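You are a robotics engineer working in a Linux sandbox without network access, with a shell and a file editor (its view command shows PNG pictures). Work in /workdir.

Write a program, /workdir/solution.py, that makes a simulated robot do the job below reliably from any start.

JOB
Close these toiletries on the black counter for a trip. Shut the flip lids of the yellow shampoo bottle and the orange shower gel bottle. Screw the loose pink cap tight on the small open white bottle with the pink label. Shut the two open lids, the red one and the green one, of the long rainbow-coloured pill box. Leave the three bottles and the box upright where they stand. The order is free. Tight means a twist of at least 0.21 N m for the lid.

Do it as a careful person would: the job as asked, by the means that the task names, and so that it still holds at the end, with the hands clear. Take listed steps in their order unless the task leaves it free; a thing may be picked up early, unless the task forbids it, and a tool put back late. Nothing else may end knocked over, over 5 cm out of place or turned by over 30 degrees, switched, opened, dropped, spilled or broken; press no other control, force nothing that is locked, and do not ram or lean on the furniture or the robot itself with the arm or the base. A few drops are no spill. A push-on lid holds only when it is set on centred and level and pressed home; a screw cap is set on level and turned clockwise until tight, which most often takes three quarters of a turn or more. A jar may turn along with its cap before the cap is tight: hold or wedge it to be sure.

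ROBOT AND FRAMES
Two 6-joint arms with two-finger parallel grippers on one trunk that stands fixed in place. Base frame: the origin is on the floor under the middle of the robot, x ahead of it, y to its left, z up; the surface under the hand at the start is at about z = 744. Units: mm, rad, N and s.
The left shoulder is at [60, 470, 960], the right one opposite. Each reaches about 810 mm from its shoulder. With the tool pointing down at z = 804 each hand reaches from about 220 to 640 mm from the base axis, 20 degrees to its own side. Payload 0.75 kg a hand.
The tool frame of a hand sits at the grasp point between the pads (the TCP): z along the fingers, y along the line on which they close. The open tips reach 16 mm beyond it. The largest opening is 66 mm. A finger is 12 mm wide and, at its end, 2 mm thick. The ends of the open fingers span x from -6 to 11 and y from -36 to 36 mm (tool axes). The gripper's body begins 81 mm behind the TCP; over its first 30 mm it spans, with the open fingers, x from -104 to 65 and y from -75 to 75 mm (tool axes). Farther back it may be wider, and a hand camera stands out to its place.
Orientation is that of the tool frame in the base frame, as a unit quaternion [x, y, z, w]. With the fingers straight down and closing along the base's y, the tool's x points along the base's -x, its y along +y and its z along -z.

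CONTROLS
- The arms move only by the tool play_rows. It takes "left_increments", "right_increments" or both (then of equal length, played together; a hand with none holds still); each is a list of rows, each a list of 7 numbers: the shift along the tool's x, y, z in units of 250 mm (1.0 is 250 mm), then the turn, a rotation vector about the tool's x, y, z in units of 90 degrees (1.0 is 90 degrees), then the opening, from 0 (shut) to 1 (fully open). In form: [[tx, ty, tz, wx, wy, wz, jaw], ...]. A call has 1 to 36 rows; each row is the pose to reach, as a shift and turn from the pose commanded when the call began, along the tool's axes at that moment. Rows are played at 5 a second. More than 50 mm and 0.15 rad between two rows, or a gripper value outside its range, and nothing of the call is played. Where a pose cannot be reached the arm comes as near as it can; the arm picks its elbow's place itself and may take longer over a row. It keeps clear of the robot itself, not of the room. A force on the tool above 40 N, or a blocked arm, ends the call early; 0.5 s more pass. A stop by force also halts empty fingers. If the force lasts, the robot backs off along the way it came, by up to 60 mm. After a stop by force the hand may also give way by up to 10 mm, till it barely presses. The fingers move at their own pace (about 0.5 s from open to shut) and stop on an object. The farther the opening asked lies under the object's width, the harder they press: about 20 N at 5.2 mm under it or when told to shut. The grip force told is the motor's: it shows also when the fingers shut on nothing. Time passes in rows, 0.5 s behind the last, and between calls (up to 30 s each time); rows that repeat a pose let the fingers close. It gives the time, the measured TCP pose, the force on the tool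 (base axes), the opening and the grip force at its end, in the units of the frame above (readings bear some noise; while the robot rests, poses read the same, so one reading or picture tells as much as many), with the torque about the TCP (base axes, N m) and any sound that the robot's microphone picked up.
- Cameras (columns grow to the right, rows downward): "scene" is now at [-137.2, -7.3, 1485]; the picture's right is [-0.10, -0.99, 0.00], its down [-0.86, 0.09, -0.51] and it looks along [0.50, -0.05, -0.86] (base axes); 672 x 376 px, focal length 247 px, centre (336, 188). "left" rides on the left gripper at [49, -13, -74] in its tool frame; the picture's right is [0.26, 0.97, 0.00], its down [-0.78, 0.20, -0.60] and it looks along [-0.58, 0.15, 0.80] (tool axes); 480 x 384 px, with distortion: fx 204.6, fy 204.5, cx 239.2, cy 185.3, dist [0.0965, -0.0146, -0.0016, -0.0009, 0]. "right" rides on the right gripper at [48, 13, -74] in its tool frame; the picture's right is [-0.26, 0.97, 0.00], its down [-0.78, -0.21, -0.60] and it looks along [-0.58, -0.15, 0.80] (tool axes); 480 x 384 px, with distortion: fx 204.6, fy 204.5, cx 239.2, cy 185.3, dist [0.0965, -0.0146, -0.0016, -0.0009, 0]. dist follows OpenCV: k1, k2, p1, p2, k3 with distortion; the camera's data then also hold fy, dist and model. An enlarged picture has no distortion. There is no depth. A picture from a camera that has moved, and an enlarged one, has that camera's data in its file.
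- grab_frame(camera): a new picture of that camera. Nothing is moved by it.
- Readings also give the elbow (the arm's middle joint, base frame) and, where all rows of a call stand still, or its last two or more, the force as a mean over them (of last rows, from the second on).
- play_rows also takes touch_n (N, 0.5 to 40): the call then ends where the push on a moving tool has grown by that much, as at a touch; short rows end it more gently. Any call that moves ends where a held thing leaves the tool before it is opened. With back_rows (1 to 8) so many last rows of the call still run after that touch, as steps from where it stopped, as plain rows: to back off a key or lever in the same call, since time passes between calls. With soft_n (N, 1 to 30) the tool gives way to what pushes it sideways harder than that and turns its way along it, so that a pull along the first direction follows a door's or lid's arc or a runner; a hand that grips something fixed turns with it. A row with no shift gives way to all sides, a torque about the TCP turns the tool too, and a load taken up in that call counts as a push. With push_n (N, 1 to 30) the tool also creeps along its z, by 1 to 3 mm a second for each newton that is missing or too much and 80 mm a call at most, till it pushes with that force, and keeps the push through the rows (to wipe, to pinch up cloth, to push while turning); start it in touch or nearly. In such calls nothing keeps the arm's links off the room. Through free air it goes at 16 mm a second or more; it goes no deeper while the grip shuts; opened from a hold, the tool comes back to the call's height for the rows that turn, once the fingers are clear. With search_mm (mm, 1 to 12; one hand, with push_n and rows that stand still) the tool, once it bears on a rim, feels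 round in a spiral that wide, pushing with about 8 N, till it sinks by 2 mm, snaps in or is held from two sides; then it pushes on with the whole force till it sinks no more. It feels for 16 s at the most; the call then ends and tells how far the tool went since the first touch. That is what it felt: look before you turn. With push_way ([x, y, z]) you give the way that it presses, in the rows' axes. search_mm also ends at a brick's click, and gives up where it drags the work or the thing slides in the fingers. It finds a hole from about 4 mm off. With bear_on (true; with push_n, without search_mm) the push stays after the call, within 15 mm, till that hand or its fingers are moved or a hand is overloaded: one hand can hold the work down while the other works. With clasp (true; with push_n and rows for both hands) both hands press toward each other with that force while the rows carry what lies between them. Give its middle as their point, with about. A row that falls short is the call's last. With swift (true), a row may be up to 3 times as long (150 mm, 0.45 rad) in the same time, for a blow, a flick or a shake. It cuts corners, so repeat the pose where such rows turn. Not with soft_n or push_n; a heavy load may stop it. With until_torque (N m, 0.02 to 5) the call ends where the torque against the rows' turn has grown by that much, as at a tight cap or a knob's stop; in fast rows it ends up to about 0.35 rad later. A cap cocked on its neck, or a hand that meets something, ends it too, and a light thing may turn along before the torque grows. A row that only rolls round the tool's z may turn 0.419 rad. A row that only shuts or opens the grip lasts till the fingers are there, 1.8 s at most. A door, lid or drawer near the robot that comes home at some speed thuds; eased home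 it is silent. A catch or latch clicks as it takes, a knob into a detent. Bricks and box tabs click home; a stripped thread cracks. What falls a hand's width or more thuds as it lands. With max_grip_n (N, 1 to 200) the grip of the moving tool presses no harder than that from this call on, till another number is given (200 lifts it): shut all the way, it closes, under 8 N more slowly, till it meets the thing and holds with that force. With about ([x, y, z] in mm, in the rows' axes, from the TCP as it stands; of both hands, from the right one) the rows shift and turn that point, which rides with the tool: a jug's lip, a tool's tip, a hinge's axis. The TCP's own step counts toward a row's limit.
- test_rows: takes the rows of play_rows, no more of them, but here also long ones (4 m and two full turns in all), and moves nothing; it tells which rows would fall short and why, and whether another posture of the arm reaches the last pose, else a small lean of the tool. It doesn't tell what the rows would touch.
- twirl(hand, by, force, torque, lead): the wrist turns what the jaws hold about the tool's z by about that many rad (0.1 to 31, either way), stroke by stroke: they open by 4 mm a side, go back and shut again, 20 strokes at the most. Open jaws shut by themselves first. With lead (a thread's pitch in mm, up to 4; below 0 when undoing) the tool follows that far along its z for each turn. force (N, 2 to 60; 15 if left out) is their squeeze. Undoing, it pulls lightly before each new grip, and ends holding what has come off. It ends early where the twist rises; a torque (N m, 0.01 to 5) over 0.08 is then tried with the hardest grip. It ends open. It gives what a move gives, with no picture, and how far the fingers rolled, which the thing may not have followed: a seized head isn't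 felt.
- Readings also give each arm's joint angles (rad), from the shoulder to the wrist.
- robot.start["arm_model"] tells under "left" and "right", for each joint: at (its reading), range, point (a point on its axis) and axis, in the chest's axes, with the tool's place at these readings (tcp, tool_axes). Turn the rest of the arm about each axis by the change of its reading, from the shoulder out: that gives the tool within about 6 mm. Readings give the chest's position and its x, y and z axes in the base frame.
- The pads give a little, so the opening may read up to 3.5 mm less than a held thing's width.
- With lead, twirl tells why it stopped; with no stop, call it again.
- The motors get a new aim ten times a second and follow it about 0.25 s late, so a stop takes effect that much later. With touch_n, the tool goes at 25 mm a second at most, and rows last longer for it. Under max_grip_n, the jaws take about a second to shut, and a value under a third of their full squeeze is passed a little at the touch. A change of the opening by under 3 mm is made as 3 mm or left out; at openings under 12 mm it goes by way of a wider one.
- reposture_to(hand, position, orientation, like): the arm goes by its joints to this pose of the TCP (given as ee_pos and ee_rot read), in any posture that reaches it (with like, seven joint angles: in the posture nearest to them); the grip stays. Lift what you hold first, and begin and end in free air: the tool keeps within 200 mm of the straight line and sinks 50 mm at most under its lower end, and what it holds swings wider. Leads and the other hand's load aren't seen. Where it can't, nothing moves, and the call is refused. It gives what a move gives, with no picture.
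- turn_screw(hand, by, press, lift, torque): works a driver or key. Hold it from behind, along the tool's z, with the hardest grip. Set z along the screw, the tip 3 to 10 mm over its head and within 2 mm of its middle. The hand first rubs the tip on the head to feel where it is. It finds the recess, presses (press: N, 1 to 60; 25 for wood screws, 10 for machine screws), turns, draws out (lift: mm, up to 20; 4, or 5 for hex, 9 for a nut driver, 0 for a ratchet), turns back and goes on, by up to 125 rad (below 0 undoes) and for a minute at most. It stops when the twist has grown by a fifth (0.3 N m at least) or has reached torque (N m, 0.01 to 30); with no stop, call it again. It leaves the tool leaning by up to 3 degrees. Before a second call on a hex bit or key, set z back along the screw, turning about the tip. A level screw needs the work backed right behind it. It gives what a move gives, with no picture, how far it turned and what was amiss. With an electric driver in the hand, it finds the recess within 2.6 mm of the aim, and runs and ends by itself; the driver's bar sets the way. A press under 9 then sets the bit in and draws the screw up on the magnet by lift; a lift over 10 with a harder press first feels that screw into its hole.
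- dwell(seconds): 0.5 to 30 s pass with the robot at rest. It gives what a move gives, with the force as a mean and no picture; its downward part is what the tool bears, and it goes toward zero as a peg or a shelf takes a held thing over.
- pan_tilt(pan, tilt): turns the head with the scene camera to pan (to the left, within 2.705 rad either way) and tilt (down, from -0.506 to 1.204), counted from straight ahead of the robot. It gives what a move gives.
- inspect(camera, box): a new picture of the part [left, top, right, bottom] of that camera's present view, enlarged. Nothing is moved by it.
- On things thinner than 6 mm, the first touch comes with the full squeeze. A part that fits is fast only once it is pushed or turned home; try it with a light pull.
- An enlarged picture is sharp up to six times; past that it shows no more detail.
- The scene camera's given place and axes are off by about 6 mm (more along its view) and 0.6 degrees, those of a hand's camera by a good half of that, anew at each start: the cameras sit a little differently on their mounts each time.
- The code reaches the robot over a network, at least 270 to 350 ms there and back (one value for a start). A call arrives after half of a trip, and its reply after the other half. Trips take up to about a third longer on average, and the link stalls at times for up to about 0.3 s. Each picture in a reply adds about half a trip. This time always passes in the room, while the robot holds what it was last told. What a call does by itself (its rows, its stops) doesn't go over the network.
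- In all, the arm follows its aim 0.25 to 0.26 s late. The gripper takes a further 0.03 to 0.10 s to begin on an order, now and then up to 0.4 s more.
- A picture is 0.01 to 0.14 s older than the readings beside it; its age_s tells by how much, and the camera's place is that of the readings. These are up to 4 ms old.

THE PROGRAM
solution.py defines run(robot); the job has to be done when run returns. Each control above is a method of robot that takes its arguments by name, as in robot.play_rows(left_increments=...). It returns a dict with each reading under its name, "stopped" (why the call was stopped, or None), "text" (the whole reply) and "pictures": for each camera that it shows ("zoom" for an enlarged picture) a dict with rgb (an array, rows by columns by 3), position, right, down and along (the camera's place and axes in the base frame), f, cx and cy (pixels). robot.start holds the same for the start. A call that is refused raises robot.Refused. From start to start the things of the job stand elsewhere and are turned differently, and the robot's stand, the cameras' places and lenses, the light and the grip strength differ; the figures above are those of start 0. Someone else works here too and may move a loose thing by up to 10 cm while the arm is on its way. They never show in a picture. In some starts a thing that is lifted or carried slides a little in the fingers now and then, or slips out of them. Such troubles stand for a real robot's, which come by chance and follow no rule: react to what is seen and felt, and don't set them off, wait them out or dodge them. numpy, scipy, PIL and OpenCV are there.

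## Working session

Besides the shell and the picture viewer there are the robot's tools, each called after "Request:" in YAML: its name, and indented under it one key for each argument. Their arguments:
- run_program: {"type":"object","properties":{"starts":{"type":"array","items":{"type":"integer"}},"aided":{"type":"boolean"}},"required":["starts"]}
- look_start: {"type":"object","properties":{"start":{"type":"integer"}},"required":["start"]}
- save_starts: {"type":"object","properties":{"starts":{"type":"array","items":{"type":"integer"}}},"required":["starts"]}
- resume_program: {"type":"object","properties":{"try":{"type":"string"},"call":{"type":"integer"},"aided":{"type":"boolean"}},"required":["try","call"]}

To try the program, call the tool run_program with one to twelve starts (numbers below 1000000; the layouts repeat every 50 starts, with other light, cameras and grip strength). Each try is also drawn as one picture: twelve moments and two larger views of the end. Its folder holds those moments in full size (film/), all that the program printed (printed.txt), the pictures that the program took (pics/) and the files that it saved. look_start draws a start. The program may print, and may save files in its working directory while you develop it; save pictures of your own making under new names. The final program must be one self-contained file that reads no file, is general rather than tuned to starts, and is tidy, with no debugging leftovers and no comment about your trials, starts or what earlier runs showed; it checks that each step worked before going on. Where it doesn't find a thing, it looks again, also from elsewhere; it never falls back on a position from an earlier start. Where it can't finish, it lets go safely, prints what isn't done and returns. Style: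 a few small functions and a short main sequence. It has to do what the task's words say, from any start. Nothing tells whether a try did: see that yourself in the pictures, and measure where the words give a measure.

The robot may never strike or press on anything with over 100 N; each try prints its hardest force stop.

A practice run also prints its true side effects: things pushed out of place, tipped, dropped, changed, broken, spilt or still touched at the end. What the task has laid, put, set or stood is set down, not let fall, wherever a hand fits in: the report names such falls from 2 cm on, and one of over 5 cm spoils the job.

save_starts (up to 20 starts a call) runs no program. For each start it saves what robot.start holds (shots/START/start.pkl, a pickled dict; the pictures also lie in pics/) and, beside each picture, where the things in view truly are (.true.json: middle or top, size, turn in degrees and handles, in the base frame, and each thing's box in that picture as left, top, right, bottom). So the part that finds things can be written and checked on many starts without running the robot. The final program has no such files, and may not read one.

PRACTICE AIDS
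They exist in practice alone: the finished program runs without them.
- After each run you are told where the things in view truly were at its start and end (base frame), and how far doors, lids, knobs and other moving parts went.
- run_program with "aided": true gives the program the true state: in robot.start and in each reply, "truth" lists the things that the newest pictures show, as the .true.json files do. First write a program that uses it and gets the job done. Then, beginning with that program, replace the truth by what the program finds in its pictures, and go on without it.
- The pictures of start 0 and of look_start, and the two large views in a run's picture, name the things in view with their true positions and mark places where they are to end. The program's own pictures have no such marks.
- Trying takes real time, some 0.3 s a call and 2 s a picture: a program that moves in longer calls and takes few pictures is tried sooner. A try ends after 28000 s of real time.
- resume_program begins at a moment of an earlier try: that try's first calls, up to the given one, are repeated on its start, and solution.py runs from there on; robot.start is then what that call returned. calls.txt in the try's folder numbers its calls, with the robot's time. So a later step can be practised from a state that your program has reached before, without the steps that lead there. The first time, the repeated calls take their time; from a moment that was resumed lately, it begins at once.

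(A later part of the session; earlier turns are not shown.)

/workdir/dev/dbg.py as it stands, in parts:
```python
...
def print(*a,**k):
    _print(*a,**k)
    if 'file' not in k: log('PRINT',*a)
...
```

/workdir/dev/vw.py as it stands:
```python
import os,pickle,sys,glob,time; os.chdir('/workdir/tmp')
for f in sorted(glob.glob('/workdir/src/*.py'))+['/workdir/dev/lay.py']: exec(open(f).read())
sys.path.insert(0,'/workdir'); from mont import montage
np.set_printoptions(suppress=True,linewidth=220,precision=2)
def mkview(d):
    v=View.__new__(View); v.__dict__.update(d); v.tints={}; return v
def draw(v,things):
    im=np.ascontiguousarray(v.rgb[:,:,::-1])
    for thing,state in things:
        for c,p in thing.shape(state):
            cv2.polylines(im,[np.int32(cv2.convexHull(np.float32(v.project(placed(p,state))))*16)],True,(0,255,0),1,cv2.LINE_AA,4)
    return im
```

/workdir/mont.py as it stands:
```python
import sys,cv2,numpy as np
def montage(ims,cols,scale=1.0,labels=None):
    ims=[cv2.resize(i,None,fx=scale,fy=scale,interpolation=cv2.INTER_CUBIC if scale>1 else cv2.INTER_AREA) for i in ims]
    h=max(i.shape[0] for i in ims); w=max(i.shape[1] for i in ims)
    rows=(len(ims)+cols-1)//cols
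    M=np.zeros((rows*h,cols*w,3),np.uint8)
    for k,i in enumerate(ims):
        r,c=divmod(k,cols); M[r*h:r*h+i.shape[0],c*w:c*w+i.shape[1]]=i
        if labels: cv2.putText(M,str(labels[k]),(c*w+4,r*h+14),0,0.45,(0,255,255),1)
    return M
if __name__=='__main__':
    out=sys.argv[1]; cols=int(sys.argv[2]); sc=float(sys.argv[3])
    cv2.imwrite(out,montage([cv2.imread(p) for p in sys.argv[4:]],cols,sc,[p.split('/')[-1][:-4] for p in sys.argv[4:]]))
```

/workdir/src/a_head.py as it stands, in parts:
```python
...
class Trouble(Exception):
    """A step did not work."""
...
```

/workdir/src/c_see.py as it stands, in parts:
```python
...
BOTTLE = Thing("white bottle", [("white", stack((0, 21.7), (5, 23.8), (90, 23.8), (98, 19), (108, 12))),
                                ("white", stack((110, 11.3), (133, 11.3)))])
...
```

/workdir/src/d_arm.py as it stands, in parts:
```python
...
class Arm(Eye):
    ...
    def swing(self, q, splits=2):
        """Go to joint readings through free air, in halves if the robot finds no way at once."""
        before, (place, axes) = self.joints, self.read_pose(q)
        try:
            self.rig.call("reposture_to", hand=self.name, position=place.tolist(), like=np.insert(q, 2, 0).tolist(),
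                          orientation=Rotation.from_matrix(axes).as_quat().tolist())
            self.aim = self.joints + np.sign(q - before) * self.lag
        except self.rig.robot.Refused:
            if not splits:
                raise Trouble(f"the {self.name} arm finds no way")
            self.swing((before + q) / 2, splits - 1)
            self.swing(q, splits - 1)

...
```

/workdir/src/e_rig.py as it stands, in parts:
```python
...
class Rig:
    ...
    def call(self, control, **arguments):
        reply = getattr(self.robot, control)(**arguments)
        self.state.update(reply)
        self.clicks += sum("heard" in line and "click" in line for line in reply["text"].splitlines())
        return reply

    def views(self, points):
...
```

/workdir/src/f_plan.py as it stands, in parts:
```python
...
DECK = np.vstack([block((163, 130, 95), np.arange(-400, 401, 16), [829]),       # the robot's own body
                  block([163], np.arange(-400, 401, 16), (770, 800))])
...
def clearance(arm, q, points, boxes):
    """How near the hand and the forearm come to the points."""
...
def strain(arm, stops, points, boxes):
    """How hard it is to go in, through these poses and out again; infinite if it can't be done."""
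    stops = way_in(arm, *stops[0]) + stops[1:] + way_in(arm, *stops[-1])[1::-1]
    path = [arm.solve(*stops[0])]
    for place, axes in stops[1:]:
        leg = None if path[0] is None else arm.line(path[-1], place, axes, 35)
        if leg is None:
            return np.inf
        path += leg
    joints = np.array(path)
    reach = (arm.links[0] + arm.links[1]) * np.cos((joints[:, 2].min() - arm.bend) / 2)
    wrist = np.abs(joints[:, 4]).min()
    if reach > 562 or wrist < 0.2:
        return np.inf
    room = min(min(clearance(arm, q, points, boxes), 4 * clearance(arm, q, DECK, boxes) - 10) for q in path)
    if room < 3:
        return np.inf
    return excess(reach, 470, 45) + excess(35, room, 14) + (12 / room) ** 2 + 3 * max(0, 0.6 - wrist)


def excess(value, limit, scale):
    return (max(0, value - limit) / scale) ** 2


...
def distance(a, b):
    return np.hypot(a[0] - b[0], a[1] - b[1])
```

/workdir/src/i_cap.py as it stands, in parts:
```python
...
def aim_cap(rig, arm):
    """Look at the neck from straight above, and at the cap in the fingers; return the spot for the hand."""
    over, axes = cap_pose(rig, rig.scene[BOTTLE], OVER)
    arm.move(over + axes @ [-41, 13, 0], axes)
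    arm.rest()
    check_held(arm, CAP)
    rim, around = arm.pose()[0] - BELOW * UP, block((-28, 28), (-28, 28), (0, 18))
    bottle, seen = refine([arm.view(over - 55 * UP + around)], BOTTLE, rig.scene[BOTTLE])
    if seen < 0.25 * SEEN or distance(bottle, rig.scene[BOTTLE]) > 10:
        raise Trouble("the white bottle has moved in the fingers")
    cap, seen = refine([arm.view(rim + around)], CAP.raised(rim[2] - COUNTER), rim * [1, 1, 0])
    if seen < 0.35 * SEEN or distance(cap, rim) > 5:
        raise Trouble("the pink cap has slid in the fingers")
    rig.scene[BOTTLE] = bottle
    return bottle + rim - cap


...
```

```bash
cd /workdir; ls runs/024_start65/v_* | tail -5; rm -f tmp/m.png; python3 mont.py tmp/m.png 1 0.8 $(ls runs/024_start65/v_* | tail -1) $(ls runs/024_start68/v_*sight_pill* | tail -1); for s in 59 62 65 68; do echo == $s; awk '/SETON/{c++} c==1' runs/024_start$s/log.txt | grep -E "^#" | head -16 | awk '{$2="";print}' | cut -c1-130; done
```

```text
runs/024_start65/v_372_air_pink.jpg
runs/024_start65/v_384_sight_white.jpg
runs/024_start65/v_387_confirm_white.jpg
runs/024_start65/v_393_confirm_white.jpg
runs/024_start65/v_412_sight_white.jpg
== 59
#323  play_1 l [347.1 127.6 886. ] tilt 0.4 F [ 3.2 -4.2 5.3] Mz 0.0 w 25.9 g 25.5 q6 2.77
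#324  play_28 l [346.2 128.2 884.3] tilt 0.4 F [-1.7 2.4 1.7] Mz 0.08 w 25.9 g 26.3 q6 1.38 {'until_torque': 0.12}
#325  play_1 l [346.2 128.2 884.3] tilt 0.4 F [-1.6 1.4 1.2] Mz 0.09 w 25.9 g 25.7 q6 1.38
#326  play_28 l [346. 129.5 884. ] tilt 0.1 F [0. 1. 1.3] Mz 0.04 w 25.9 g 25.8 q6 -0.02 {'until_torque': 0.12}
#327  play_1 l [346.8 128.6 884. ] tilt 0.4 F [ 3.6 -4.2 2.4] Mz 0.03 w 25.9 g 26.0 q6 -0.02
#328  play_28 l [347.3 128.9 883.2] tilt 0.3 F [ 3.9 -4.1 2.2] Mz 0.04 w 25.9 g 25.9 q6 -1.42 {'until_torque': 0.12}
#329  play_1 l [347.3 128.9 883.2] tilt 0.3 F [ 2.9 -4.3 2.6] Mz 0.01 w 25.9 g 26.1 q6 -1.42
#330  play_20 l [346.6 129.1 882.6] tilt 0.2 F [ 4.9 -4.6 1.7] Mz -0.17 w 25.9 g 26.7 q6 -1.61 {'until_torque': 0.12} stopped in r
#331  play_2 l [346.6 129.1 882.6] tilt 0.2 F [ 1.2 -0.2 0.4] Mz 0.26 w 25.9 g 25.9 q6 -1.63
#332  play_2 l [346.6 129.1 882.6] tilt 0.2 F [ 1. -0.8 1. ] Mz 0.29 w 25.9 g 26.2 q6 -1.67
#333  play_2 l [346.6 129.1 882.6] tilt 0.2 F [ 3.1 -5. 1.3] Mz 0.31 w 25.9 g 26.0 q6 -1.72
#334  play_2 l [346.8 128.8 882.6] tilt 0.3 F [ 3.7 -3.8 2.5] Mz 0.4 w 25.9 g 25.7 q6 -1.76
#335  play_2 l [347. 129. 882.6] tilt 0.3 F [ 0.7 -1.2 1. ] Mz 0.43 w 25.9 g 25.8 q6 -1.81
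#336  play_2 l [346.6 129.5 882.1] tilt 0.2 F [ 3. -5.3 2.6] Mz 0.41 w 25.9 g 26.2 q6 -1.87
#337  play_2 l [347. 129.3 882.1] tilt 0.3 F [ 4.3 -4.6 1.6] Mz 0.01 w 29.1 g 0.1 q6 -1.86
#338  play_2 l [347.3 129.6 882.1] tilt 0.4 F [ 0.4 -0.3 1.2] Mz 0.02 w 33.0 g 0.0 q6 -1.86
== 62
#323  play_1 l [331.7 175. 884.7] tilt 0.7 F [-10.9 11.8 5. ] Mz 0.05 w 26.3 g 33.2 q6 2.84
#324  play_28 l [332.7 174.4 883.5] tilt 0.7 F [ 1. -0.7 5. ] Mz 0.02 w 26.3 g 32.8 q6 1.45 {'until_torque': 0.12}
#325  play_1 l [332.7 174.4 883.5] tilt 0.7 F [0.4 0.1 5.6] Mz 0.14 w 26.3 g 32.3 q6 1.44
#326  play_28 l [332. 173.3 883.3] tilt 0.6 F [-0.7 -0.8 3.2] Mz 0.01 w 26.3 g 32.6 q6 0.04 {'until_torque': 0.12}
#327  play_1 l [331.6 173.9 882.8] tilt 0.5 F [ 0.1 -0.2 3.9] Mz 0.03 w 26.3 g 32.9 q6 0.04
#328  play_28 l [330.6 173.2 882. ] tilt 0.3 F [-5.3 2.8 0.6] Mz 0.05 w 26.3 g 33.0 q6 -1.36 {'until_torque': 0.12}
#329  play_1 l [331.1 172.7 882.5] tilt 0.5 F [-4.5 3.9 0.1] Mz 0.04 w 26.3 g 33.0 q6 -1.36
#330  play_21 l [331.4 173.1 881.7] tilt 0.4 F [ 0.4 -0.1 -0.4] Mz -0.06 w 26.3 g 33.5 q6 -1.66 {'until_torque': 0.12} stopped in 
#331  play_2 l [331.3 173.1 881.7] tilt 0.3 F [-0.3 -1. -0.1] Mz 0.41 w 26.3 g 33.2 q6 -1.68
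#332  play_2 l [331.1 172.9 881.7] tilt 0.4 F [-0.2 -1.1 -0.1] Mz 0.41 w 26.3 g 32.7 q6 -1.72
#333  play_2 l [330.9 172.7 881.7] tilt 0.4 F [ 0. -0.3 -0.5] Mz 0.41 w 26.3 g 33.2 q6 -1.77
#334  play_2 l [330.7 172.6 881.7] tilt 0.5 F [-0.4 -0.6 0.3] Mz 0.39 w 26.3 g 32.6 q6 -1.83
#335  play_2 l [331.8 173.6 881.7] tilt 0.4 F [ 0.3 0.3 -0.3] Mz 0.11 w 30.2 g 0.1 q6 -1.84
#336  play_2 l [331.3 173.1 881.7] tilt 0.3 F [ 0.6 -0.9 0.8] Mz -0.02 w 33.0 g 0.1 q6 -1.85
#337  play_2 l [330.9 172.7 881.7] tilt 0.4 F [-0.8 -1.3 0.4] Mz -0.03 w 66.0 g 0.1 q6 -1.86
#338  play_5 l [330.5 173.1 929.7] err [-0.3 0. -2. ] 0.3 tilt 0.2 F [-2.3 1. -8.9] Mz 0.01 w 66.0 g 0.1 q6 -1.86
== 65
#323  play_1 l [286.8 110.2 887. ] tilt 1.4 F [ 7.1 -11.9 11.7] Mz -0.08 w 26.4 g 25.7 q6 2.71
#324  play_28 l [284.2 111.2 885.9] tilt 1.0 F [ 4.5 -9.5 11.9] Mz 0.02 w 26.4 g 26.3 q6 1.30 {'until_torque': 0.12}
#325  play_1 l [285.2 111.3 885.9] tilt 1.2 F [ 5.1 -9.7 10.7] Mz 0.01 w 26.4 g 25.8 q6 1.30
#326  play_28 l [284.4 113.2 885.8] tilt 0.7 F [-0.9 0.3 6.7] Mz 0.01 w 26.4 g 26.2 q6 -0.10 {'until_torque': 0.12}
#327  play_1 l [284.4 113.2 885.8] tilt 0.7 F [-0.5 0.8 6.2] Mz -0.02 w 26.4 g 25.7 q6 -0.10
#328  play_28 l [285.3 114.3 885.8] tilt 0.6 F [-0.7 2.1 5.4] Mz 0.12 w 26.3 g 26.1 q6 -1.50 {'until_torque': 0.12}
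#329  play_1 l [285.3 114.3 885.8] tilt 0.6 F [-1. 2.2 5.3] Mz 0.05 w 26.2 g 26.0 q6 -1.50
#330  play_19 l [286.2 114.5 885.4] tilt 0.6 F [-1. 1.7 4.6] Mz 0.05 w 26.2 g 25.5 q6 -2.40 {'until_torque': 0.12}
#331  play_1 l [286.2 114.5 885.4] tilt 0.6 F [ 4.8 -7.9 6.9] Mz 0.02 w 26.2 g 26.2 q6 -2.40
#332  play_2 l [286.8 114.3 885.8] tilt 0.8 F [0. 0.2 0.3] Mz 0.01 w 40.2 g 0.1 q6 -2.40
#333  play_18 l [285.9 115. 884.6] tilt 0.6 F [ 2.5 -3.6 0.7] Mz -0.03 w 40.2 g 0.0 q6 2.74
#334  play_2 l [285.9 115. 884.6] tilt 0.6 F [-2.6 4.1 0.1] Mz -0.08 w 26.5 g 25.5 q6 2.75
#335  play_1 l [285.6 114.8 884.6] tilt 0.6 F [-1.5 6.2 4.8] Mz -0.1 w 26.5 g 25.9 q6 2.75
#336  play_28 l [284.8 114.5 883.2] tilt 0.5 F [ 4.3 -6.2 9.7] Mz 0.12 w 26.5 g 26.0 q6 1.36 {'until_torque': 0.12}
#337  play_1 l [284.8 114.5 883.2] tilt 0.5 F [ 4.6 -5.8 8.4] Mz 0.1 w 26.5 g 26.2 q6 1.36
#338  play_28 l [283.1 112.9 882.9] tilt 0.5 F [-1.5 0.8 3.1] Mz 0.03 w 26.5 g 25.8 q6 -0.04 {'until_torque': 0.12}
== 68
#322  play_1 l [348.5 118.5 886.4] tilt 0.2 F [-11.3 14.4 4.1] Mz -0.01 w 26.0 g 33.6 q6 2.67
#323  play_28 l [352.3 117.4 886.8] tilt 0.4 F [-6.8 6.5 2.2] Mz 0.04 w 26.0 g 33.2 q6 1.27 {'until_torque': 0.12}
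#324  play_1 l [352.2 117.5 885.9] tilt 0.3 F [-6. 6.5 2.8] Mz 0.07 w 26.0 g 33.4 q6 1.27
#325  play_28 l [351.1 115. 885. ] tilt 0.6 F [-4.5 5.9 0.8] Mz 0.18 w 26.0 g 32.6 q6 -0.12 {'until_torque': 0.12}
#326  play_1 l [351.1 115. 885. ] tilt 0.6 F [-3. 2.4 2.3] Mz 0.05 w 26.0 g 33.2 q6 -0.13
#327  play_28 l [349.9 114.3 884.4] tilt 0.6 F [-5.5 5.7 0.4] Mz 0.17 w 26.0 g 33.0 q6 -1.52 {'until_torque': 0.12}
#328  play_1 l [349.7 114.6 884.4] tilt 0.5 F [-6.5 6.6 1.1] Mz 0.14 w 26.0 g 32.9 q6 -1.52
#329  play_18 l [349.2 115.1 883.8] tilt 0.4 F [ 4.8 -5.3 2.1] Mz -0.13 w 26.0 g 32.9 q6 -1.88 {'until_torque': 0.12} stopped in r
#330  play_2 l [349.5 114.8 883.9] tilt 0.5 F [-2. 2.7 -0.3] Mz 0.39 w 26.0 g 33.4 q6 -1.89
#331  play_2 l [349.4 115.2 883.8] tilt 0.4 F [-4.1 6. -2. ] Mz 0.52 w 26.0 g 33.1 q6 -1.94
#332  play_2 l [349.6 115.4 883.8] tilt 0.4 F [ 3.2 -3.6 1.9] Mz 0.39 w 26.0 g 32.9 q6 -1.99
#333  play_2 l [350. 115.2 883.8] tilt 0.5 F [-4.8 5.4 -2.3] Mz 0.55 w 26.0 g 33.0 q6 -2.04
#334  play_2 l [350. 115.2 883.8] tilt 0.5 F [-2. 2. -0.5] Mz 0.08 w 29.2 g 0.0 q6 -2.06
#335  play_2 l [349.9 115.2 883.8] tilt 0.5 F [0.1 0.1 0.1] Mz 0.07 w 33.2 g 0.0 q6 -2.06
#336  play_2 l [349.8 114.7 884.4] tilt 0.5 F [-7.8 7.4 -2.1] Mz 0.05 w 66.0 g 0.1 q6 -2.07
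#337  play_5 l [349.4 115.6 931.7] err [-0.3 0.5 -2.7] 0.3 tilt 0.4 F [-0.8 0. -8.6] Mz -0.04 w 66.0 g 0.1 q6 -2.07
```

View /workdir/tmp/m.png

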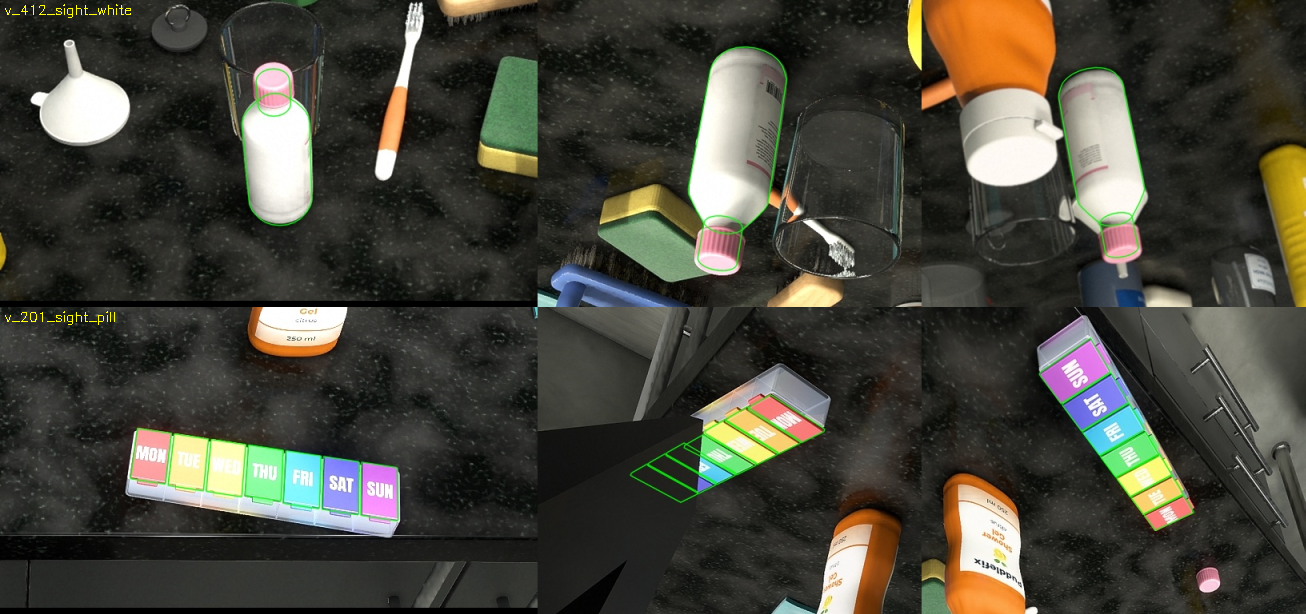

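```bash
cd /workdir; awk '/PLAN hold/{c++} c==1' runs/024_start59/log.txt | head -42 | cut -c1-170; echo; tail -38 runs/024_start65/log.txt | cut -c1-170
```

```text
   PLAN hold the white bottle right z [0.31, 0.95, -0.1] x [-0.03, -0.09, -1.0] cost 1.0 q [1.1, 1.0, 1.5, -0.2, -0.8, 0.1]
#278 457.9 repos r [ 327.2   79.8 1094.6]  tilt 82.7 F [ -7.5 -13.1  -0.5] Mz -0.25 w 65.6 g 0.0 q6 0.56   
    280 confirm white bottle [339.4 129.6]  [0.44, 0.41]
#281 462.1 play_11 r [321.8  84.6 824.4] err [-2.1  2.2  1.4] 0.3 tilt 84.1 F [ -4.9 -11.3   9.2] Mz 0.03 w 65.6 g 0.1 q6 0.09   
   learn right not located
    286 confirm white bottle [338.7 129.8]  [0.37, 0.37, 0.13]
#287 468.5 play_4 r [334.3 113.9 820.4] err [1.2 1.1 0.6] 0.7 tilt 84.8 F [ -6.  -13.3   7.5] Mz -0.02 w 65.6 g 0.1 q6 0.11   
#288 469.5 play_1 r [334.5 121.2 818.4] err [-1.3 -0.1 -0.5] 0.3 tilt 84.4 F [ -6.1 -13.2   9.4] Mz 0.12 w 65.6 g 0.0 q6 0.10   
#289 470.6 play_1 r [337.5 126.5 816.8] err [ 0.1  0.5 -1.6] 0.5 tilt 84.1 F [ -8.6 -12.6   9.1] Mz -0.01 w 65.6 g 0.1 q6 0.10   
#290 471.7 play_1 r [339.6 129.6 818.5] err [ 0.9 -0.2  0.5] 0.4 tilt 84.0 F [ -7.1 -14.8   8.4] Mz 0.0 w 65.6 g 0.0 q6 0.12   
#291 472.7 play_1 r [340.4 129.8 818. ]  tilt 83.9 F [-2.  -2.1  1. ] Mz -0.04 w 65.6 g 0.1 q6 0.13   
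#292 474.7 play_2 r [341.5 130.  818.5]  tilt 84.0 F [-1.1 -2.   0.4] Mz -0.01 w 42.9 g 25.7 q6 0.12   
#293 475.9 play_1 r [341.5 129.9 818.4]  tilt 83.9 F [ -6.4 -10.    5.9] Mz -0.04 w 42.9 g 25.7 q6 0.12   
   PLAN take the pink cap left z [0.0, -0.0, -1.0] x [-0.78, 0.63, -0.0] cost 1.4 q [0.6, 0.4, 2.1, 0.0, 0.6, -0.0]
#294 478.1 repos l [ 338.5  267.  1035.4]  tilt 0.8 F [-11.4   8.2  -8.1] Mz -0.02 w 65.6 g 0.0 q6 -0.03   
    297 confirm pink cap [340.3 264.3]  [0.37, 0.72, 0.04]
#298 482.5 play_9 l [342.8 262.6 817.7] err [ 2.6 -1.7  3.2] 0.1 tilt 0.1 F [ 3.  -0.9  6.8] Mz -0.04 w 65.6 g 0.1 q6 -0.02   
   learn left tcp shift [-1.4 -0.1 -2.1] rms 0.26 0.7s
    303 confirm pink cap [342.3 264.2]  [0.54, 0.82, 0.02]
#304 489.5 play_4 l [341.9 264.3 780.5] err [-0.4  0.1 -2. ] 0.2 tilt 0.1 F [ 3.  -2.4  6. ] Mz -0.03 w 65.6 g 0.1 q6 -0.03   
#305 490.6 play_1 l [341.4 264.7 773.3] err [-0.9  0.5 -0.2] 0.2 tilt 0.1 F [ 2.3 -2.   5.4] Mz -0.05 w 65.6 g 0.2 q6 -0.03   
#306 491.8 play_1 l [344.  262.8 770.1] err [ 1.7 -1.4  1.6] 0.3 tilt 0.3 F [-10.3   7.    3.7] Mz -0.12 w 65.6 g 0.1 q6 -0.03   
#307 492.8 play_1 l [342.3 264.1 765. ] err [-0.  -0.1  0.5] 0.3 tilt 0.3 F [ 2.1 -3.   6.5] Mz 0.0 w 65.6 g 0.0 q6 -0.02   
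#308 493.9 play_1 l [341.3 265.2 764.3]  tilt 0.2 F [-2.9  2.1 -2.4] Mz 0.04 w 65.6 g 0.0 q6 -0.02   
#309 495.4 play_2 l [341.3 265.1 764.3]  tilt 0.1 F [-5.2  1.6 -0.6] Mz -0.03 w 25.9 g 25.9 q6 -0.03   
#310 498.5 play_11 l [342.6 264.1 922. ] err [ 0.3 -0.1 -0.5] 0.3 tilt 0.2 F [ 0.2 -1.5 -9.6] Mz 0.01 w 25.9 g 26.1 q6 -0.02   
#311 504.6 play_26 l [337.5 132.2 920.1] err [-1.1  2.3 -2.4] 0.1 tilt 0.1 F [-10.7  14.2  -1.2] Mz -0.01 w 25.9 g 26.3 q6 2.77   
#312 505.9 play_2 l [315.3 163.6 925.3] err [ 1.  -1.6  2.8] 0.3 tilt 0.3 F [ 10.4 -13.5  -0.5] Mz 0.05 w 25.9 g 25.2 q6 2.77   
#313 506.9 play_1 l [315.  164.2 925.1]  tilt 0.5 F [-0.3  0.2 -2. ] Mz 0.03 w 25.9 g 25.7 q6 2.76   
   AIM white bottle off [ 7.1 -0.9] fit 0.40; pink cap off [0.2 0.4] fit 0.53;
#316 509.3 play_2 l [343.7 129.5 919. ] err [-1.8  1.1 -3.5] 0.4 tilt 0.4 F [-11.1  12.9  -2.4] Mz -0.02 w 25.9 g 26.7 q6 2.78   
#317 510.4 play_1 l [345.9 127.2 918.3] err [ 0.4 -1.3  1.8] 0.3 tilt 0.1 F [-10.9  12.6  -0.4] Mz 0.11 w 25.9 g 25.9 q6 2.77   
#318 511.7 play_2 l [346.2 128.1 907. ] err [ 0.7 -0.3 -0.5] 0.2 tilt 0.2 F [ 2.  -1.8  7. ] Mz 0.02 w 25.9 g 26.1 q6 2.77   
#319 512.7 play_1 l [345.9 129.1 901.7] err [ 0.4  0.6 -0.8] 0.1 tilt 0.1 F [ 1.9 -2.2  6.1] Mz 0.0 w 25.9 g 26.1 q6 2.77   
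#320 513.8 play_1 l [346.1 128.9 899.1] err [0.5 0.5 0.6] 0.2 tilt 0.2 F [ 3.4 -2.5  6.1] Mz 0.04 w 25.9 g 26.2 q6 2.78   
#321 515.9 play_6 l [345.9 128.3 891.9] err [ 0.4 -0.2  0.4] 0.3 tilt 0.1 F [ 2.4 -1.6  6.7] Mz 0.01 w 25.9 g 25.9 q6 2.77   
#322 517.5 play_4 l [345.  128.8 885.9] err [-0.5  0.3 -0.6] 0.3 tilt 0.3 F [ 1.9 -1.4  5.9] Mz 0.01 w 25.9 g 25.8 q6 2.77   
   SETON True direct rim 121.4
#323 518.5 play_1 l [347.1 127.6 886. ]  tilt 0.4 F [ 3.2 -4.2  5.3] Mz 0.0 w 25.9 g 25.5 q6 2.77   
#324 528.6 play_28 l [346.2 128.2 884.3]  tilt 0.4 F [-1.7  2.4  1.7] Mz 0.08 w 25.9 g 26.3 q6 1.38 {'until_torque': 0.12}  
#325 529.6 play_1 l [346.2 128.2 884.3]  tilt 0.4 F [-1.6  1.4  1.2] Mz 0.09 w 25.9 g 25.7 q6 1.38   
#326 536.2 play_28 l [346.  129.5 884. ]  tilt 0.1 F [0.  1.  1.3] Mz 0.04 w 25.9 g 25.8 q6 -0.02 {'until_torque': 0.12}  

#352 600.4 repos l [ 240.7  370.3 1087.2]  tilt 34.6 F [ 7.8 -0.3  6.9] Mz -0.24 w 65.5 g 0.1 q6 -1.24   
#353 601.7 play_2 l [ 241.   370.4 1086.6]  tilt 34.7 F [ 9.4 -0.1  6.4] Mz -0.2 w 65.5 g 0.0 q6 -1.24   
#354 603.0 play_2 r [285.7 114.2 816.9]  tilt 84.4 F [-0.6 -2.2 -0.6] Mz 0.04 w 46.3 g 0.0 q6 0.38   
#355 604.3 play_2 r [286.  114.6 817.6]  tilt 84.5 F [-2.  -3.7  2. ] Mz -0.03 w 50.3 g 0.0 q6 0.38   
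#356 606.2 play_2 r [286.  114.6 817.6]  tilt 84.5 F [0.7 2.  0.6] Mz -0.12 w 66.0 g 0.1 q6 0.38   
#357 608.0 play_5 r [284.9  64.9 820.2] err [-0.7  0.1 -2.2] 0.6 tilt 84.4 F [  5.6  10.6 -13.2] Mz -0.16 w 66.0 g 0.1 q6 0.33   
#358 611.3 play_12 r [ 285.3   61.1 1107.7] err [-0.4 -3.8  3. ] 0.7 tilt 84.7 F [ 1.6  0.7 -7.8] Mz 0.24 w 66.0 g 0.2 q6 1.04   
#359 614.7 repos r [ 241.5 -371.4 1086.9]  tilt 34.9 F [9.9 3.1 5.2] Mz -0.21 w 66.0 g 0.0 q6 -1.17   
#360 616.0 play_2 r [ 241.5 -371.2 1086.7]  tilt 35.0 F [8.1 2.7 4.1] Mz -0.19 w 66.0 g 0.0 q6 -1.17   
    369 sight white bottle [283.7 113. ]  [0.41, 0.34, 0.07]
    cap_near off [-0.1  0.5  0.3]
    372 air pink cap [283.6 113.5]  [0.61, 0.65, 0.0]
   SURVEY {'shampoo': 1.43, 'shower': 1.46, 'pill': 1.72, 'white': 1.12}
    384 sight white bottle [283.  113.1]  [0.41, 0.35, 0.02]
   PLAN carry the white bottle left z [0.7, 0.0, -0.72] x [-0.72, -0.0, -0.7] cost 1.6 q [1.4, 0.5, 2.0, -1.2, 0.8, 2.2]
#385 634.0 repos l [ 248.   117.1 1079. ]  tilt 43.3 F [-1.8 12.1 -3.8] Mz 0.27 w 65.5 g 0.1 q6 1.50   
    387 confirm white bottle [282.4 113.2]  [0.38, 0.19]
#388 638.1 play_10 l [248.5 108.4 854.3] err [ 0.9 -4.8  2.5] 0.4 tilt 44.6 F [-1.  -2.9  5. ] Mz 0.27 w 65.5 g 0.1 q6 2.13   
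   learn left tcp shift [ 0.1  1.2 -2.5] rms 0.12 0.6s
    393 confirm white bottle [282.6 112.5]  [0.08, 0.24, 0.15]
#394 644.9 play_4 l [270.7 111.9 829.7] err [ 0.7 -0.7  0.8] 0.5 tilt 44.3 F [-2.2  1.1  6. ] Mz 0.28 w 65.5 g 0.1 q6 2.19   
#395 646.0 play_1 l [276.9 113.1 821.9] err [ 0.6  0.5 -0.5] 0.2 tilt 44.1 F [-2.8 10.1  4.6] Mz 0.05 w 65.5 g 0.0 q6 2.20   
#396 647.1 play_1 l [277.4 113.  821.4] err [-2.4  0.5  2.6] 0.5 tilt 43.9 F [-2.3  9.   4.6] Mz -0.02 w 65.5 g 0.1 q6 2.19  left hand out of reach, approached as far as 
#397 648.1 play_1 l [277.4 113.  821.4] err [-5.1  0.5  5.4] 0.5 tilt 43.9 F [-2.5  8.5  2.7] Mz 0.0 w 65.5 g 0.1 q6 2.19  left hand out of reach, approached as far as th
#398 649.2 play_1 l [276.9 113.8 820.2]  tilt 43.7 F [ 2.3 -7.5 -2.6] Mz -0.09 w 65.5 g 0.0 q6 2.19   
#399 651.3 play_2 l [277.  114.  820.8]  tilt 43.8 F [ 1.4 -3.3  0.1] Mz -0.21 w 45.6 g 26.2 q6 2.19   
#400 652.4 play_1 l [281.  114.4 821.7] err [-1.6  1.9 -3.3] 0.6 tilt 43.9 F [-0.7 -2.3 -6.9] Mz 0.33 w 45.6 g 25.9 q6 2.17   
#401 656.8 play_18 l [443.5  58.8 825.5] err [-0.8 -0.3  0.5] 0.7 tilt 43.6 F [-8.2 12.   3.3] Mz 0.16 w 45.6 g 25.2 q6 1.70   
#402 658.5 play_4 l [446.8  55.8 820.9] err [ 2.5 -3.3  5.9] 1.0 tilt 44.9 F [-0.9  0.9  6.9] Mz 0.37 w 45.6 g 26.1 q6 1.75   
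#403 659.7 play_2 l [446.7  56.3 818.4]  tilt 44.9 F [-2.2  3.9  3.7] Mz -0.01 w 48.6 g 0.1 q6 1.76   
#404 661.1 play_2 l [445.9  55.6 818.4]  tilt 44.9 F [-3.7  7.4  5. ] Mz -0.23 w 52.6 g 0.0 q6 1.76   
#405 662.3 play_2 l [445.9  56.  818.4]  tilt 44.9 F [-3.2  6.9  3.7] Mz -0.25 w 65.6 g 0.0 q6 1.76   
#406 664.2 play_5 l [409.8  59.9 845.6] err [-0.9  3.5 -8.2] 1.1 tilt 44.4 F [  8.5 -14.3  -7.6] Mz -0.36 w 65.6 g 0.1 q6 1.75   
#407 667.0 play_10 l [ 384.3  103.9 1088.2] err [-2.9  1.6  2.3] 0.5 tilt 45.2 F [ 1.6 -1.6 -7.2] Mz -0.24 w 65.6 g 0.1 q6 1.24   
#408 669.9 repos l [ 242.2  370.9 1087. ]  tilt 34.8 F [ 8.7 -3.1  4.4] Mz 0.24 w 65.6 g 0.0 q6 -1.23   
#409 671.2 play_2 l [ 241.9  370.5 1086.6]  tilt 34.9 F [ 9.  -2.5  4.9] Mz 0.22 w 65.6 g 0.0 q6 -1.23   
    412 sight white bottle [452.6  56. ]  [0.31, 0.36, 0.27]
PRINT Everything is shut.
```

```bash
cd /workdir; grep -h "out of reach" runs/02[1-4]*/log.txt | cut -c1-420; grep -h "q6" runs/02[1-4]*/log.txt | grep -oE "q6 -?[0-9.]+ +[a-zA-Z].*" | sed -E 's/q6 -?[0-9.]+ +//; s/[0-9.-]+/N/g' | cut -c1-100 | sort | uniq -c | sort -rn
```

```text
#164 283.3 play_11 r [289.8 129.1 839.2] err [-1.1  4.3 16.2] 0.4 tilt 84.2 F [ -3.8 -13.4   8.7] Mz 0.11 w 66.1 g 0.2 q6 -0.02  right hand out of reach, approached as far as the arm can: row 11 (row 11: the arm would meet the robot's body; short by 16.0 mm and 0.0 rad) 
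#193 310.0 play_8 r [ 257.6 -200.1  786.1]  tilt 15.7 F [-5.4 -7.1 22.1] Mz -0.09 w 0.0 g 20.0 q6 0.50 {'push_n': 10} right hand out of reach, approached as far as the arm can: row 3 (row 3: the arm would meet the robot's body; short by 0.0 mm and 0.0 rad) 
#194 311.7 play_8 r [ 257.7 -200.4  785.5]  tilt 15.7 F [-5.8 -6.9 19.8] Mz -0.17 w 0.0 g 19.5 q6 0.50 {'touch_n': 0.5} right hand out of reach, approached as far as the arm can: row 4 (row 4: the arm would meet the robot's body; short by 4.0 mm and 0.0 rad) 
#267 426.4 play_6 l [284.2 115.7 822.3] err [0.1 0.7 7.3] 0.6 tilt 44.8 F [-0.1  1.6  3.5] Mz 0.23 w 45.1 g 25.7 q6 2.21  left hand out of reach, approached as far as the arm can: row 5 (row 5: the arm would meet the robot's body; short by 5.0 mm and 0.0 rad) 
#396 647.1 play_1 l [277.4 113.  821.4] err [-2.4  0.5  2.6] 0.5 tilt 43.9 F [-2.3  9.   4.6] Mz -0.02 w 65.5 g 0.1 q6 2.19  left hand out of reach, approached as far as the arm can: row 1 (row 1: the arm would meet the robot's body; short by 4.0 mm and 0.0 rad) 
#397 648.1 play_1 l [277.4 113.  821.4] err [-5.1  0.5  5.4] 0.5 tilt 43.9 F [-2.5  8.5  2.7] Mz 0.0 w 65.5 g 0.1 q6 2.19  left hand out of reach, approached as far as the arm can: row 1 (row 1: the arm would meet the robot's body; short by 8.0 mm and 0.0 rad) 
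     42 heard: click 
      3 left hand out of reach, approached as far as the arm can: row N (row N: the arm would meet the robot
      1 right hand out of reach, approached as far as the arm can: row N (row N: the arm would meet the robo
```

```bash
cd /workdir; sed -n 395,400p runs/024_start65/calls.txt | cut -c1-400; grep -l "out of reach" runs/02[1-4]*/log.txt; ls runs/024_start65/pics | tail -12; grep -n "DECK" dev/*.py | head
```

```text
395 646.0 s play_rows
396 647.1 s play_rows
397 648.1 s play_rows
398 649.2 s play_rows
399 651.3 s play_rows
400 652.4 s play_rows
runs/022_start53/log.txt
runs/024_start65/log.txt
435_zoom.json
435_zoom.png
436_zoom.json
436_zoom.png
437_zoom.json
437_zoom.png
455_zoom.json
455_zoom.png
456_zoom.json
456_zoom.png
457_zoom.json
457_zoom.png
```

```bash
cd /workdir; cat > tmp/deck.py <<'E'
import json,pickle,glob,numpy as np
np.set_printoptions(suppress=True,precision=2)
d='runs/024_start65/'
P=pickle.load(open(d+'p_393_confirm_white.pkl','rb'))
print([v['place'] for v in P['views']], P['left'][0])
for n in (435,436,437):
    j=json.load(open(d+'pics/%d_zoom.json'%n)); print(n,j['position'],j['along'])
print(P['views'][1]['axes'][:,2])
E
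python3 tmp/deck.py; cat runs/024_start65/pics/436_zoom.json
```

```text
[array([-133.64,    0.84, 1489.03]), array([160.06,  94.95, 865.7 ]), array([ 192.23, -439.26, 1118.29])] [248.62 109.6  851.88]
435 [-127.8, 0.2, 1495.5] [0.6217, 0.0009, -0.7832]
436 [156.3, 94.2, 869.9] [0.9838, 0.0718, -0.1643]
437 [192.1, -441.4, 1120.7] [0.5314, 0.7776, -0.3364]
[ 0.97  0.15 -0.17]
{"position": [156.3, 94.2, 869.9], "right": [-0.0996, 0.9807, -0.1679], "down": [0.1491, 0.1815, 0.972], "along": [0.9838, 0.0718, -0.1643], "f": 289.1, "cx": 244.0, "cy": 245.6, "age_s": 0.113}
```

```bash
cd /workdir; ls -t dev/*.py | head -5; cat dev/t7.py | head -60; cat dev/base.py | head -40; ls shots | head -30
```

```text
dev/dbg.py
dev/e8.py
dev/t7.py
dev/t6.py
dev/an10.py
exec(open('/workdir/dev/vw.py').read())
ims=[]
for run in sys.argv[1:]:
  for f in sorted(glob.glob('/workdir/runs/'+run+'/p_*air*')):
    n=int(os.path.basename(f)[2:5]); g=glob.glob('/workdir/runs/'+run+'/p_%03d_confirm*'%(n-3))
    if not g: continue
    d=pickle.load(open(f,'rb')); e=pickle.load(open(g[0],'rb')); v=mkview(d['views'][1]); w=mkview(e['views'][1]); p,R=d['left']; b=e['scene']['white bottle']
    def sc(s,blur):
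        M=Thing('m',[('shade',ring(NECK,10.3+s[2]))]); return fit([w],M,(b[0]+s[0],b[1]+s[1],0),blur)
    m,ms=polish(sc,np.eye(3)); M=Thing('m',[('shade',ring(NECK,10.3+m[2]))])
    own=refine([w],BOTTLE,b)[0]-b
    rim=p+BELOW*R[:,2]
    def sc2(s,blur):
        x,y,z=rim+s; return fit([v],CAP.raised(z-COUNTER),(x,y,0),blur)
    c2,s2=polish(sc2,np.eye(3)[:2]); c3,s3=polish(sc2,np.eye(3))
    print(run[-2:],n,'mouth-b',m[:2],'r %.2f s %.2f'%(10.3+m[2],ms),'own-b',own[:2],'| cap2 tool',(c2@R)[:2],'%.2f'%s2,'cap3',c3@R,'%.2f'%s3,'aim-b',(m[:2]-c2[:2]-BELOW*R[:2,2]))
    ims.append(np.hstack([draw(w,[(M,np.array([*(b[:2]+m[:2]),0]))])[20:330,100:380],draw(v,[(CAP.raised(rim[2]-COUNTER),np.array([*(rim+c2)[:2],0]))])[100:255,150:290].repeat(2,0).repeat(2,1)]))
cv2.imwrite('/workdir/tmp/m.png',np.vstack([np.hstack(ims[i:i+3]) for i in (0,3)]))
import numpy as np, cv2, pickle, json
from scipy.spatial.transform import Rotation as Rot

DOWN = np.diag([-1.0, 1.0, -1.0])
def rz(a): return Rot.from_rotvec([0,0,a]).as_matrix()
def rv(v): return Rot.from_rotvec(v).as_matrix()

class Bot:
    def __init__(s, robot):
        s.r = robot; s.last = dict(robot.start); s.jaw = {'left':1.0,'right':1.0}; s.log=[]; s.n=0
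    def call(s, name, verbose=False, **kw):
        out = getattr(s.r, name)(**kw)
        s.n+=1
        s.last.update(out)
        if verbose: print(s.n, name, out['text'])
        return out
    def pose(s, h):
        return np.array(s.last[h+'_ee_pos'],float), Rot.from_quat(s.last[h+'_ee_rot']).as_matrix()
    def rows(s, h, p, R=None, jaw=None, step=40., turn=0.12):
        p0,R0 = s.pose(h)
        if R is None: R=R0
        if jaw is not None: s.jaw[h]=jaw
        d = R0.T@(np.array(p,float)-p0); w = Rot.from_matrix(R0.T@R).as_rotvec()
        n = int(max(1,np.ceil(np.linalg.norm(d)/step),np.ceil(np.linalg.norm(w)/turn)))
        return [[*(d*k/n/250), *(w*k/n/(np.pi/2)), s.jaw[h]] for k in range(1,n+1)]
    def move(s, h, p, R=None, jaw=None, step=40., verbose=False, hold=0, **kw):
        rows = s.rows(h,p,R,jaw,step)
        rows = rows+[rows[-1]]*hold
        out = s.call('play_rows', verbose, **{h+'_increments':[[float(x) for x in r] for r in rows]}, **kw)
        s.show(h,p,R,out)
        return out
    def show(s,h,p=None,R=None,out=None):
        p1,R1=s.pose(h)
        e='' if p is None else 'err %s'%np.round(p1-p,1)
        if R is not None: e+=' rot %s'%np.round(np.degrees(Rot.from_matrix(R1@R.T).as_rotvec()),1)
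        print('#%d t=%.1f'%(s.n,s.last['clock']),h,p1,e,'F',s.last[h+'_force'],'M',s.last[h+'_moment'],'w',s.last[h+'_width'],s.last[h+'_grip_force'], 'STOP '+str(out['stopped']) if out and out['stopped'] else '')
    def snap(s, cam, tag, box=None):
        out = s.call('grab_frame',camera=cam) if box is None else s.call('inspect',camera=cam,box=[int(b) for b in box])
        pic = out['pictures'][cam if box is None else 'zoom']
        rec = {k:v for k,v in s.last.items() if k not in ('pictures','arm_model')}
0
1
10
11
12
13
14
15
16
17
18
19
2
3
4
5
50
51
52
53
54
55
56
57
58
59
6
60
61
62
```

```bash
cd /workdir; for d in runs/023_* runs/024_*; do echo -n "$d: "; grep -E "sight pink" $d/log.txt | grep -oE "\[ *[0-9.-]+ +[0-9.-]+ *\]" | tr '\n' ' '; echo; done; grep -h -i -E "slip|left the tool|thud" runs/0*/log.txt | cut -c1-300 | head
```

```text
runs/023_start1: [340.9  41.1] [341.2  41.5] [341.   41.5] [333.2 279.9] 
runs/023_start10: [342.7 137.5] [343.6 137.9] [343.5 137.8] [340.1 295.8] [339.4 295.7] 
runs/023_start11: [331.6  89. ] [330.   89.9] [330.1  90. ] [330.5 281.1] 
runs/023_start12: [339.1  88.6] [341.2  89.6] [341.3  89.4] [325.3 295.1] [325.3 294.8] 
runs/023_start2: [291.8  88.7] [292.9  88.6] [293.2  88.5] [292.6 280. ] 
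runs/023_start4: [395.2  40.1] [394.8  40.1] [394.6  40.1] [386.8 295.3] 
runs/023_start5: [391.5  88.6] [393.1  88.2] [393.   88.2] [368.7 250.8] 
runs/023_start6: [335.  48.] [336.7  47.4] [336.9  47.3] [316.6 267. ] 
runs/023_start7: [392.6 139.8] [392.3 139.9] [392.2 139.8] [393.4 278.9] 
runs/023_start8: [282.5  95.1] [282.5  94.1] [282.4  94.2] [274.6 264. ] [276.9 257.9] [276.9 257.9] [276.8 257.9] 
runs/024_start59: [342.4  91.6] [342.4  91.6] [342.2  91.9] [341.2 265. ] 
runs/024_start62: [341.8  88.9] [342.3  89.1] [342.   89.2] [345.1 296.3] 
runs/024_start63: [343.6  92. ] [343.   92.4] [342.7  92.6] [324.4 280.7] 
runs/024_start64: [339.5  90.7] [341.6  91.7] [341.7  91.9] [289.8 221. ] 
runs/024_start65: [287.   91.2] [286.8  92.1] [287.1  92. ] [268.3 234.8] 
runs/024_start66: [287.5  89.5] [288.4  89.3] [288.3  89.1] [272.5 251.1] 
runs/024_start67: [336.7  93.7] [338.   92.4] [338.   92.4] [330.1 221.7] 
runs/024_start68: [397.  36.] [397.1  36.7] [397.2  36.6] [343.5 253.6] 
runs/024_start69: [292.3  40.5] [294.   40.5] [293.7  40.7] [253.8 235.7] 
#250 406.3 play_4 l [354.4 142.5 877.7]  tilt 0.5 F [ 5.6 -5.   1.6] Mz 0.02 w 0.0 g 18.9 q6 -2.62 {'until_torque': 0.28}  stopped in row 4 (left hand): the held thing left the tool; the commanded pose is now the measured one
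```

```bash
cd /workdir; python3 - <<'E'
p='src/e_rig.py'; s=open(p).read()
s=s.replace('''        reply = getattr(self.robot, control)(**arguments)
''','''        try:
            reply = getattr(self.robot, control)(**arguments)
        except self.robot.Refused as refusal:
            raise Trouble(f"{control} was refused: {refusal}") from None
''')
open(p,'w').write(s)
p='src/d_arm.py'; s=open(p).read()
s=s.replace('''        """Go to joint readings through free air, in halves if the robot finds no way at once."""
''','''        """Go to joint readings through free air, in halves if the robot finds no way at once."""
        if q is None:
            raise Trouble(f"the {self.name} hand can't reach that far")
''')
s=s.replace('''        except self.rig.robot.Refused:
            if not splits:
                raise Trouble(f"the {self.name} arm finds no way")
''','''        except Trouble:
            if not splits:
                raise
''')
open(p,'w').write(s)
p='src/f_plan.py'; s=open(p).read()
old=s[s.index("    room = min(min(clearance"):s.index("def excess")]
new='''    room, deck = (min(clearance(arm, q, near, boxes) for q in path) for near in (points, DECK))
    if min(room, deck) < 3:
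        return np.inf
    cramped = excess(35, room, 14) + (12 / room) ** 2 + excess(22, deck, 8)
    return cramped + excess(reach, 470, 45) + 3 * max(0, 0.6 - wrist)


'''
s=s.replace(old,new)
open(p,'w').write(s)
p='src/i_cap.py'; s=open(p).read()
s=s.replace("distance(bottle, rig.scene[BOTTLE]) > 10","distance(bottle, rig.scene[BOTTLE]) > 14")
open(p,'w').write(s)
E
./mkd.sh; cat dev/vw.py | head -30; grep -l work_places dev/*.py
```

```text
import os,pickle,sys,glob,time; os.chdir('/workdir/tmp')
for f in sorted(glob.glob('/workdir/src/*.py'))+['/workdir/dev/lay.py']: exec(open(f).read())
sys.path.insert(0,'/workdir'); from mont import montage
np.set_printoptions(suppress=True,linewidth=220,precision=2)
def mkview(d):
    v=View.__new__(View); v.__dict__.update(d); v.tints={}; return v
def draw(v,things):
    im=np.ascontiguousarray(v.rgb[:,:,::-1])
    for thing,state in things:
        for c,p in thing.shape(state):
            cv2.polylines(im,[np.int32(cv2.convexHull(np.float32(v.project(placed(p,state))))*16)],True,(0,255,0),1,cv2.LINE_AA,4)
    return im
dev/e8.py
dev/t5.py
```

```bash
cd /workdir; cat dev/t5.py; cat dev/lay.py
```

```text
exec(open('/workdir/dev/vw.py').read())
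np.set_printoptions(precision=1)
def offline(k):
    class R:
        start=pickle.load(open(f'/workdir/shots/{k}/start.pkl','rb'))
        def __getattr__(self,n): return lambda **kw: dict(text='')
    rig=Rig(R()); rig.scene=true_scene(k)
    for t in (SHAMPOO,GEL,PILL_BOX): rig.scene[t][3:]=0
    return rig
def desc(plan):
    c,arm,stops=plan
    if arm is None: return str(c)
    R=stops[0][1]
    return '%s h%d d%d c%.1f'%(arm.name[0],np.degrees(np.arctan2(*(R[1::-1,2] if R[2,2]>-.99 else -R[1::-1,0]))),np.degrees(np.arcsin(-R[2,2])),c)
if __name__=='__main__':
  for k in map(int,sys.argv[1:]) if sys.argv[1:] else range(20):
    rig=offline(k); t0=time.process_time(); home=rig.scene[BOTTLE]; C=rig.scene[CAP]
    try: spot,wait=work_places(rig)
    except Trouble as e: print(k,e); continue
    out=[k,'B',home[:2],'C',C[:2],'W',spot[:2],'dL %d dR %d'%(distance(spot,rig.left.shoulder),distance(spot,rig.right.shoulder))]
    out+=['wait',wait[:2],desc(plan_carry(rig,rig.scene,CAP,wait))]; rig.scene[CAP]=wait
    out+=['| carry',desc(plan_carry(rig,rig.scene,BOTTLE,spot))]; rig.scene[BOTTLE]=spot
    h=plan_hold(rig,rig.scene)
    out+=['| hold',desc(h),int(h[2][0][0][2]-744),'| cap',desc(plan_capping(rig,rig.scene))]
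    print(*out,'%.0fs'%(time.process_time()-t0))
LAYOUTS=[[408.0, -47.0, 430.0, -170.0, 297.0, -98.0, 99.0], [491.0, 8.0, 430.0, -220.0, 327.0, -61.0, -143.0], [408.0, 74.0, 380.0, -170.0, 334.0, -48.0, -29.0], [480.0, 189.0, 430.0, -170.0, 313.0, -123.0, -65.0], [496.0, -65.0, 480.0, -220.0, 383.0, -197.0, -83.0], [469.0, 64.0, 480.0, -170.0, 364.0, -156.0, 52.0], [513.0, 23.0, 430.0, -220.0, 314.0, -208.0, -126.0], [423.0, 77.0, 480.0, -120.0, 397.0, -117.0, 108.0], [262.0, 23.0, 380.0, -170.0, 296.0, -156.0, 74.0], [496.0, 69.0, 430.0, -170.0, 352.0, -141.0, 82.0], [509.0, 180.0, 430.0, -120.0, 333.0, -67.0, -120.0], [481.0, 49.0, 430.0, -170.0, 350.0, -30.0, -29.0], [475.0, -17.0, 430.0, -170.0, 328.0, -87.0, -94.0], [446.0, -43.0, 430.0, -170.0, 318.0, -95.0, -120.0], [406.0, -55.0, 430.0, -170.0, 272.0, -44.0, 89.0], [448.0, 57.0, 380.0, -170.0, 267.0, -205.0, -78.0], [381.0, 71.0, 380.0, -170.0, 271.0, -153.0, 80.0], [450.0, -75.0, 430.0, -170.0, 311.0, -171.0, 45.0], [485.0, 96.0, 480.0, -220.0, 337.0, -184.0, -100.0], [431.0, 109.0, 380.0, -220.0, 246.0, -237.0, 96.0]]

def true_scene(k):
    bx,by,gx,gy,px,py,yaw=LAYOUTS[k]; C=np.array([gx-90,gy+260])
    return {SHAMPOO:np.array([*(C+[110,200]),0,0.87]),GEL:np.array([gx,gy,0,0.87]),PILL_BOX:np.array([px,py,np.radians(yaw+90),1.4,1.4]),
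            BOTTLE:np.array([bx,by,0.]),CAP:np.array([*C,0.])}
def which(truth):
    c=[t['centre'][:2] for t in truth]
    return max(range(20),key=lambda k:(LAYOUTS[k][:2] in c)+(LAYOUTS[k][4:6] in c))
```

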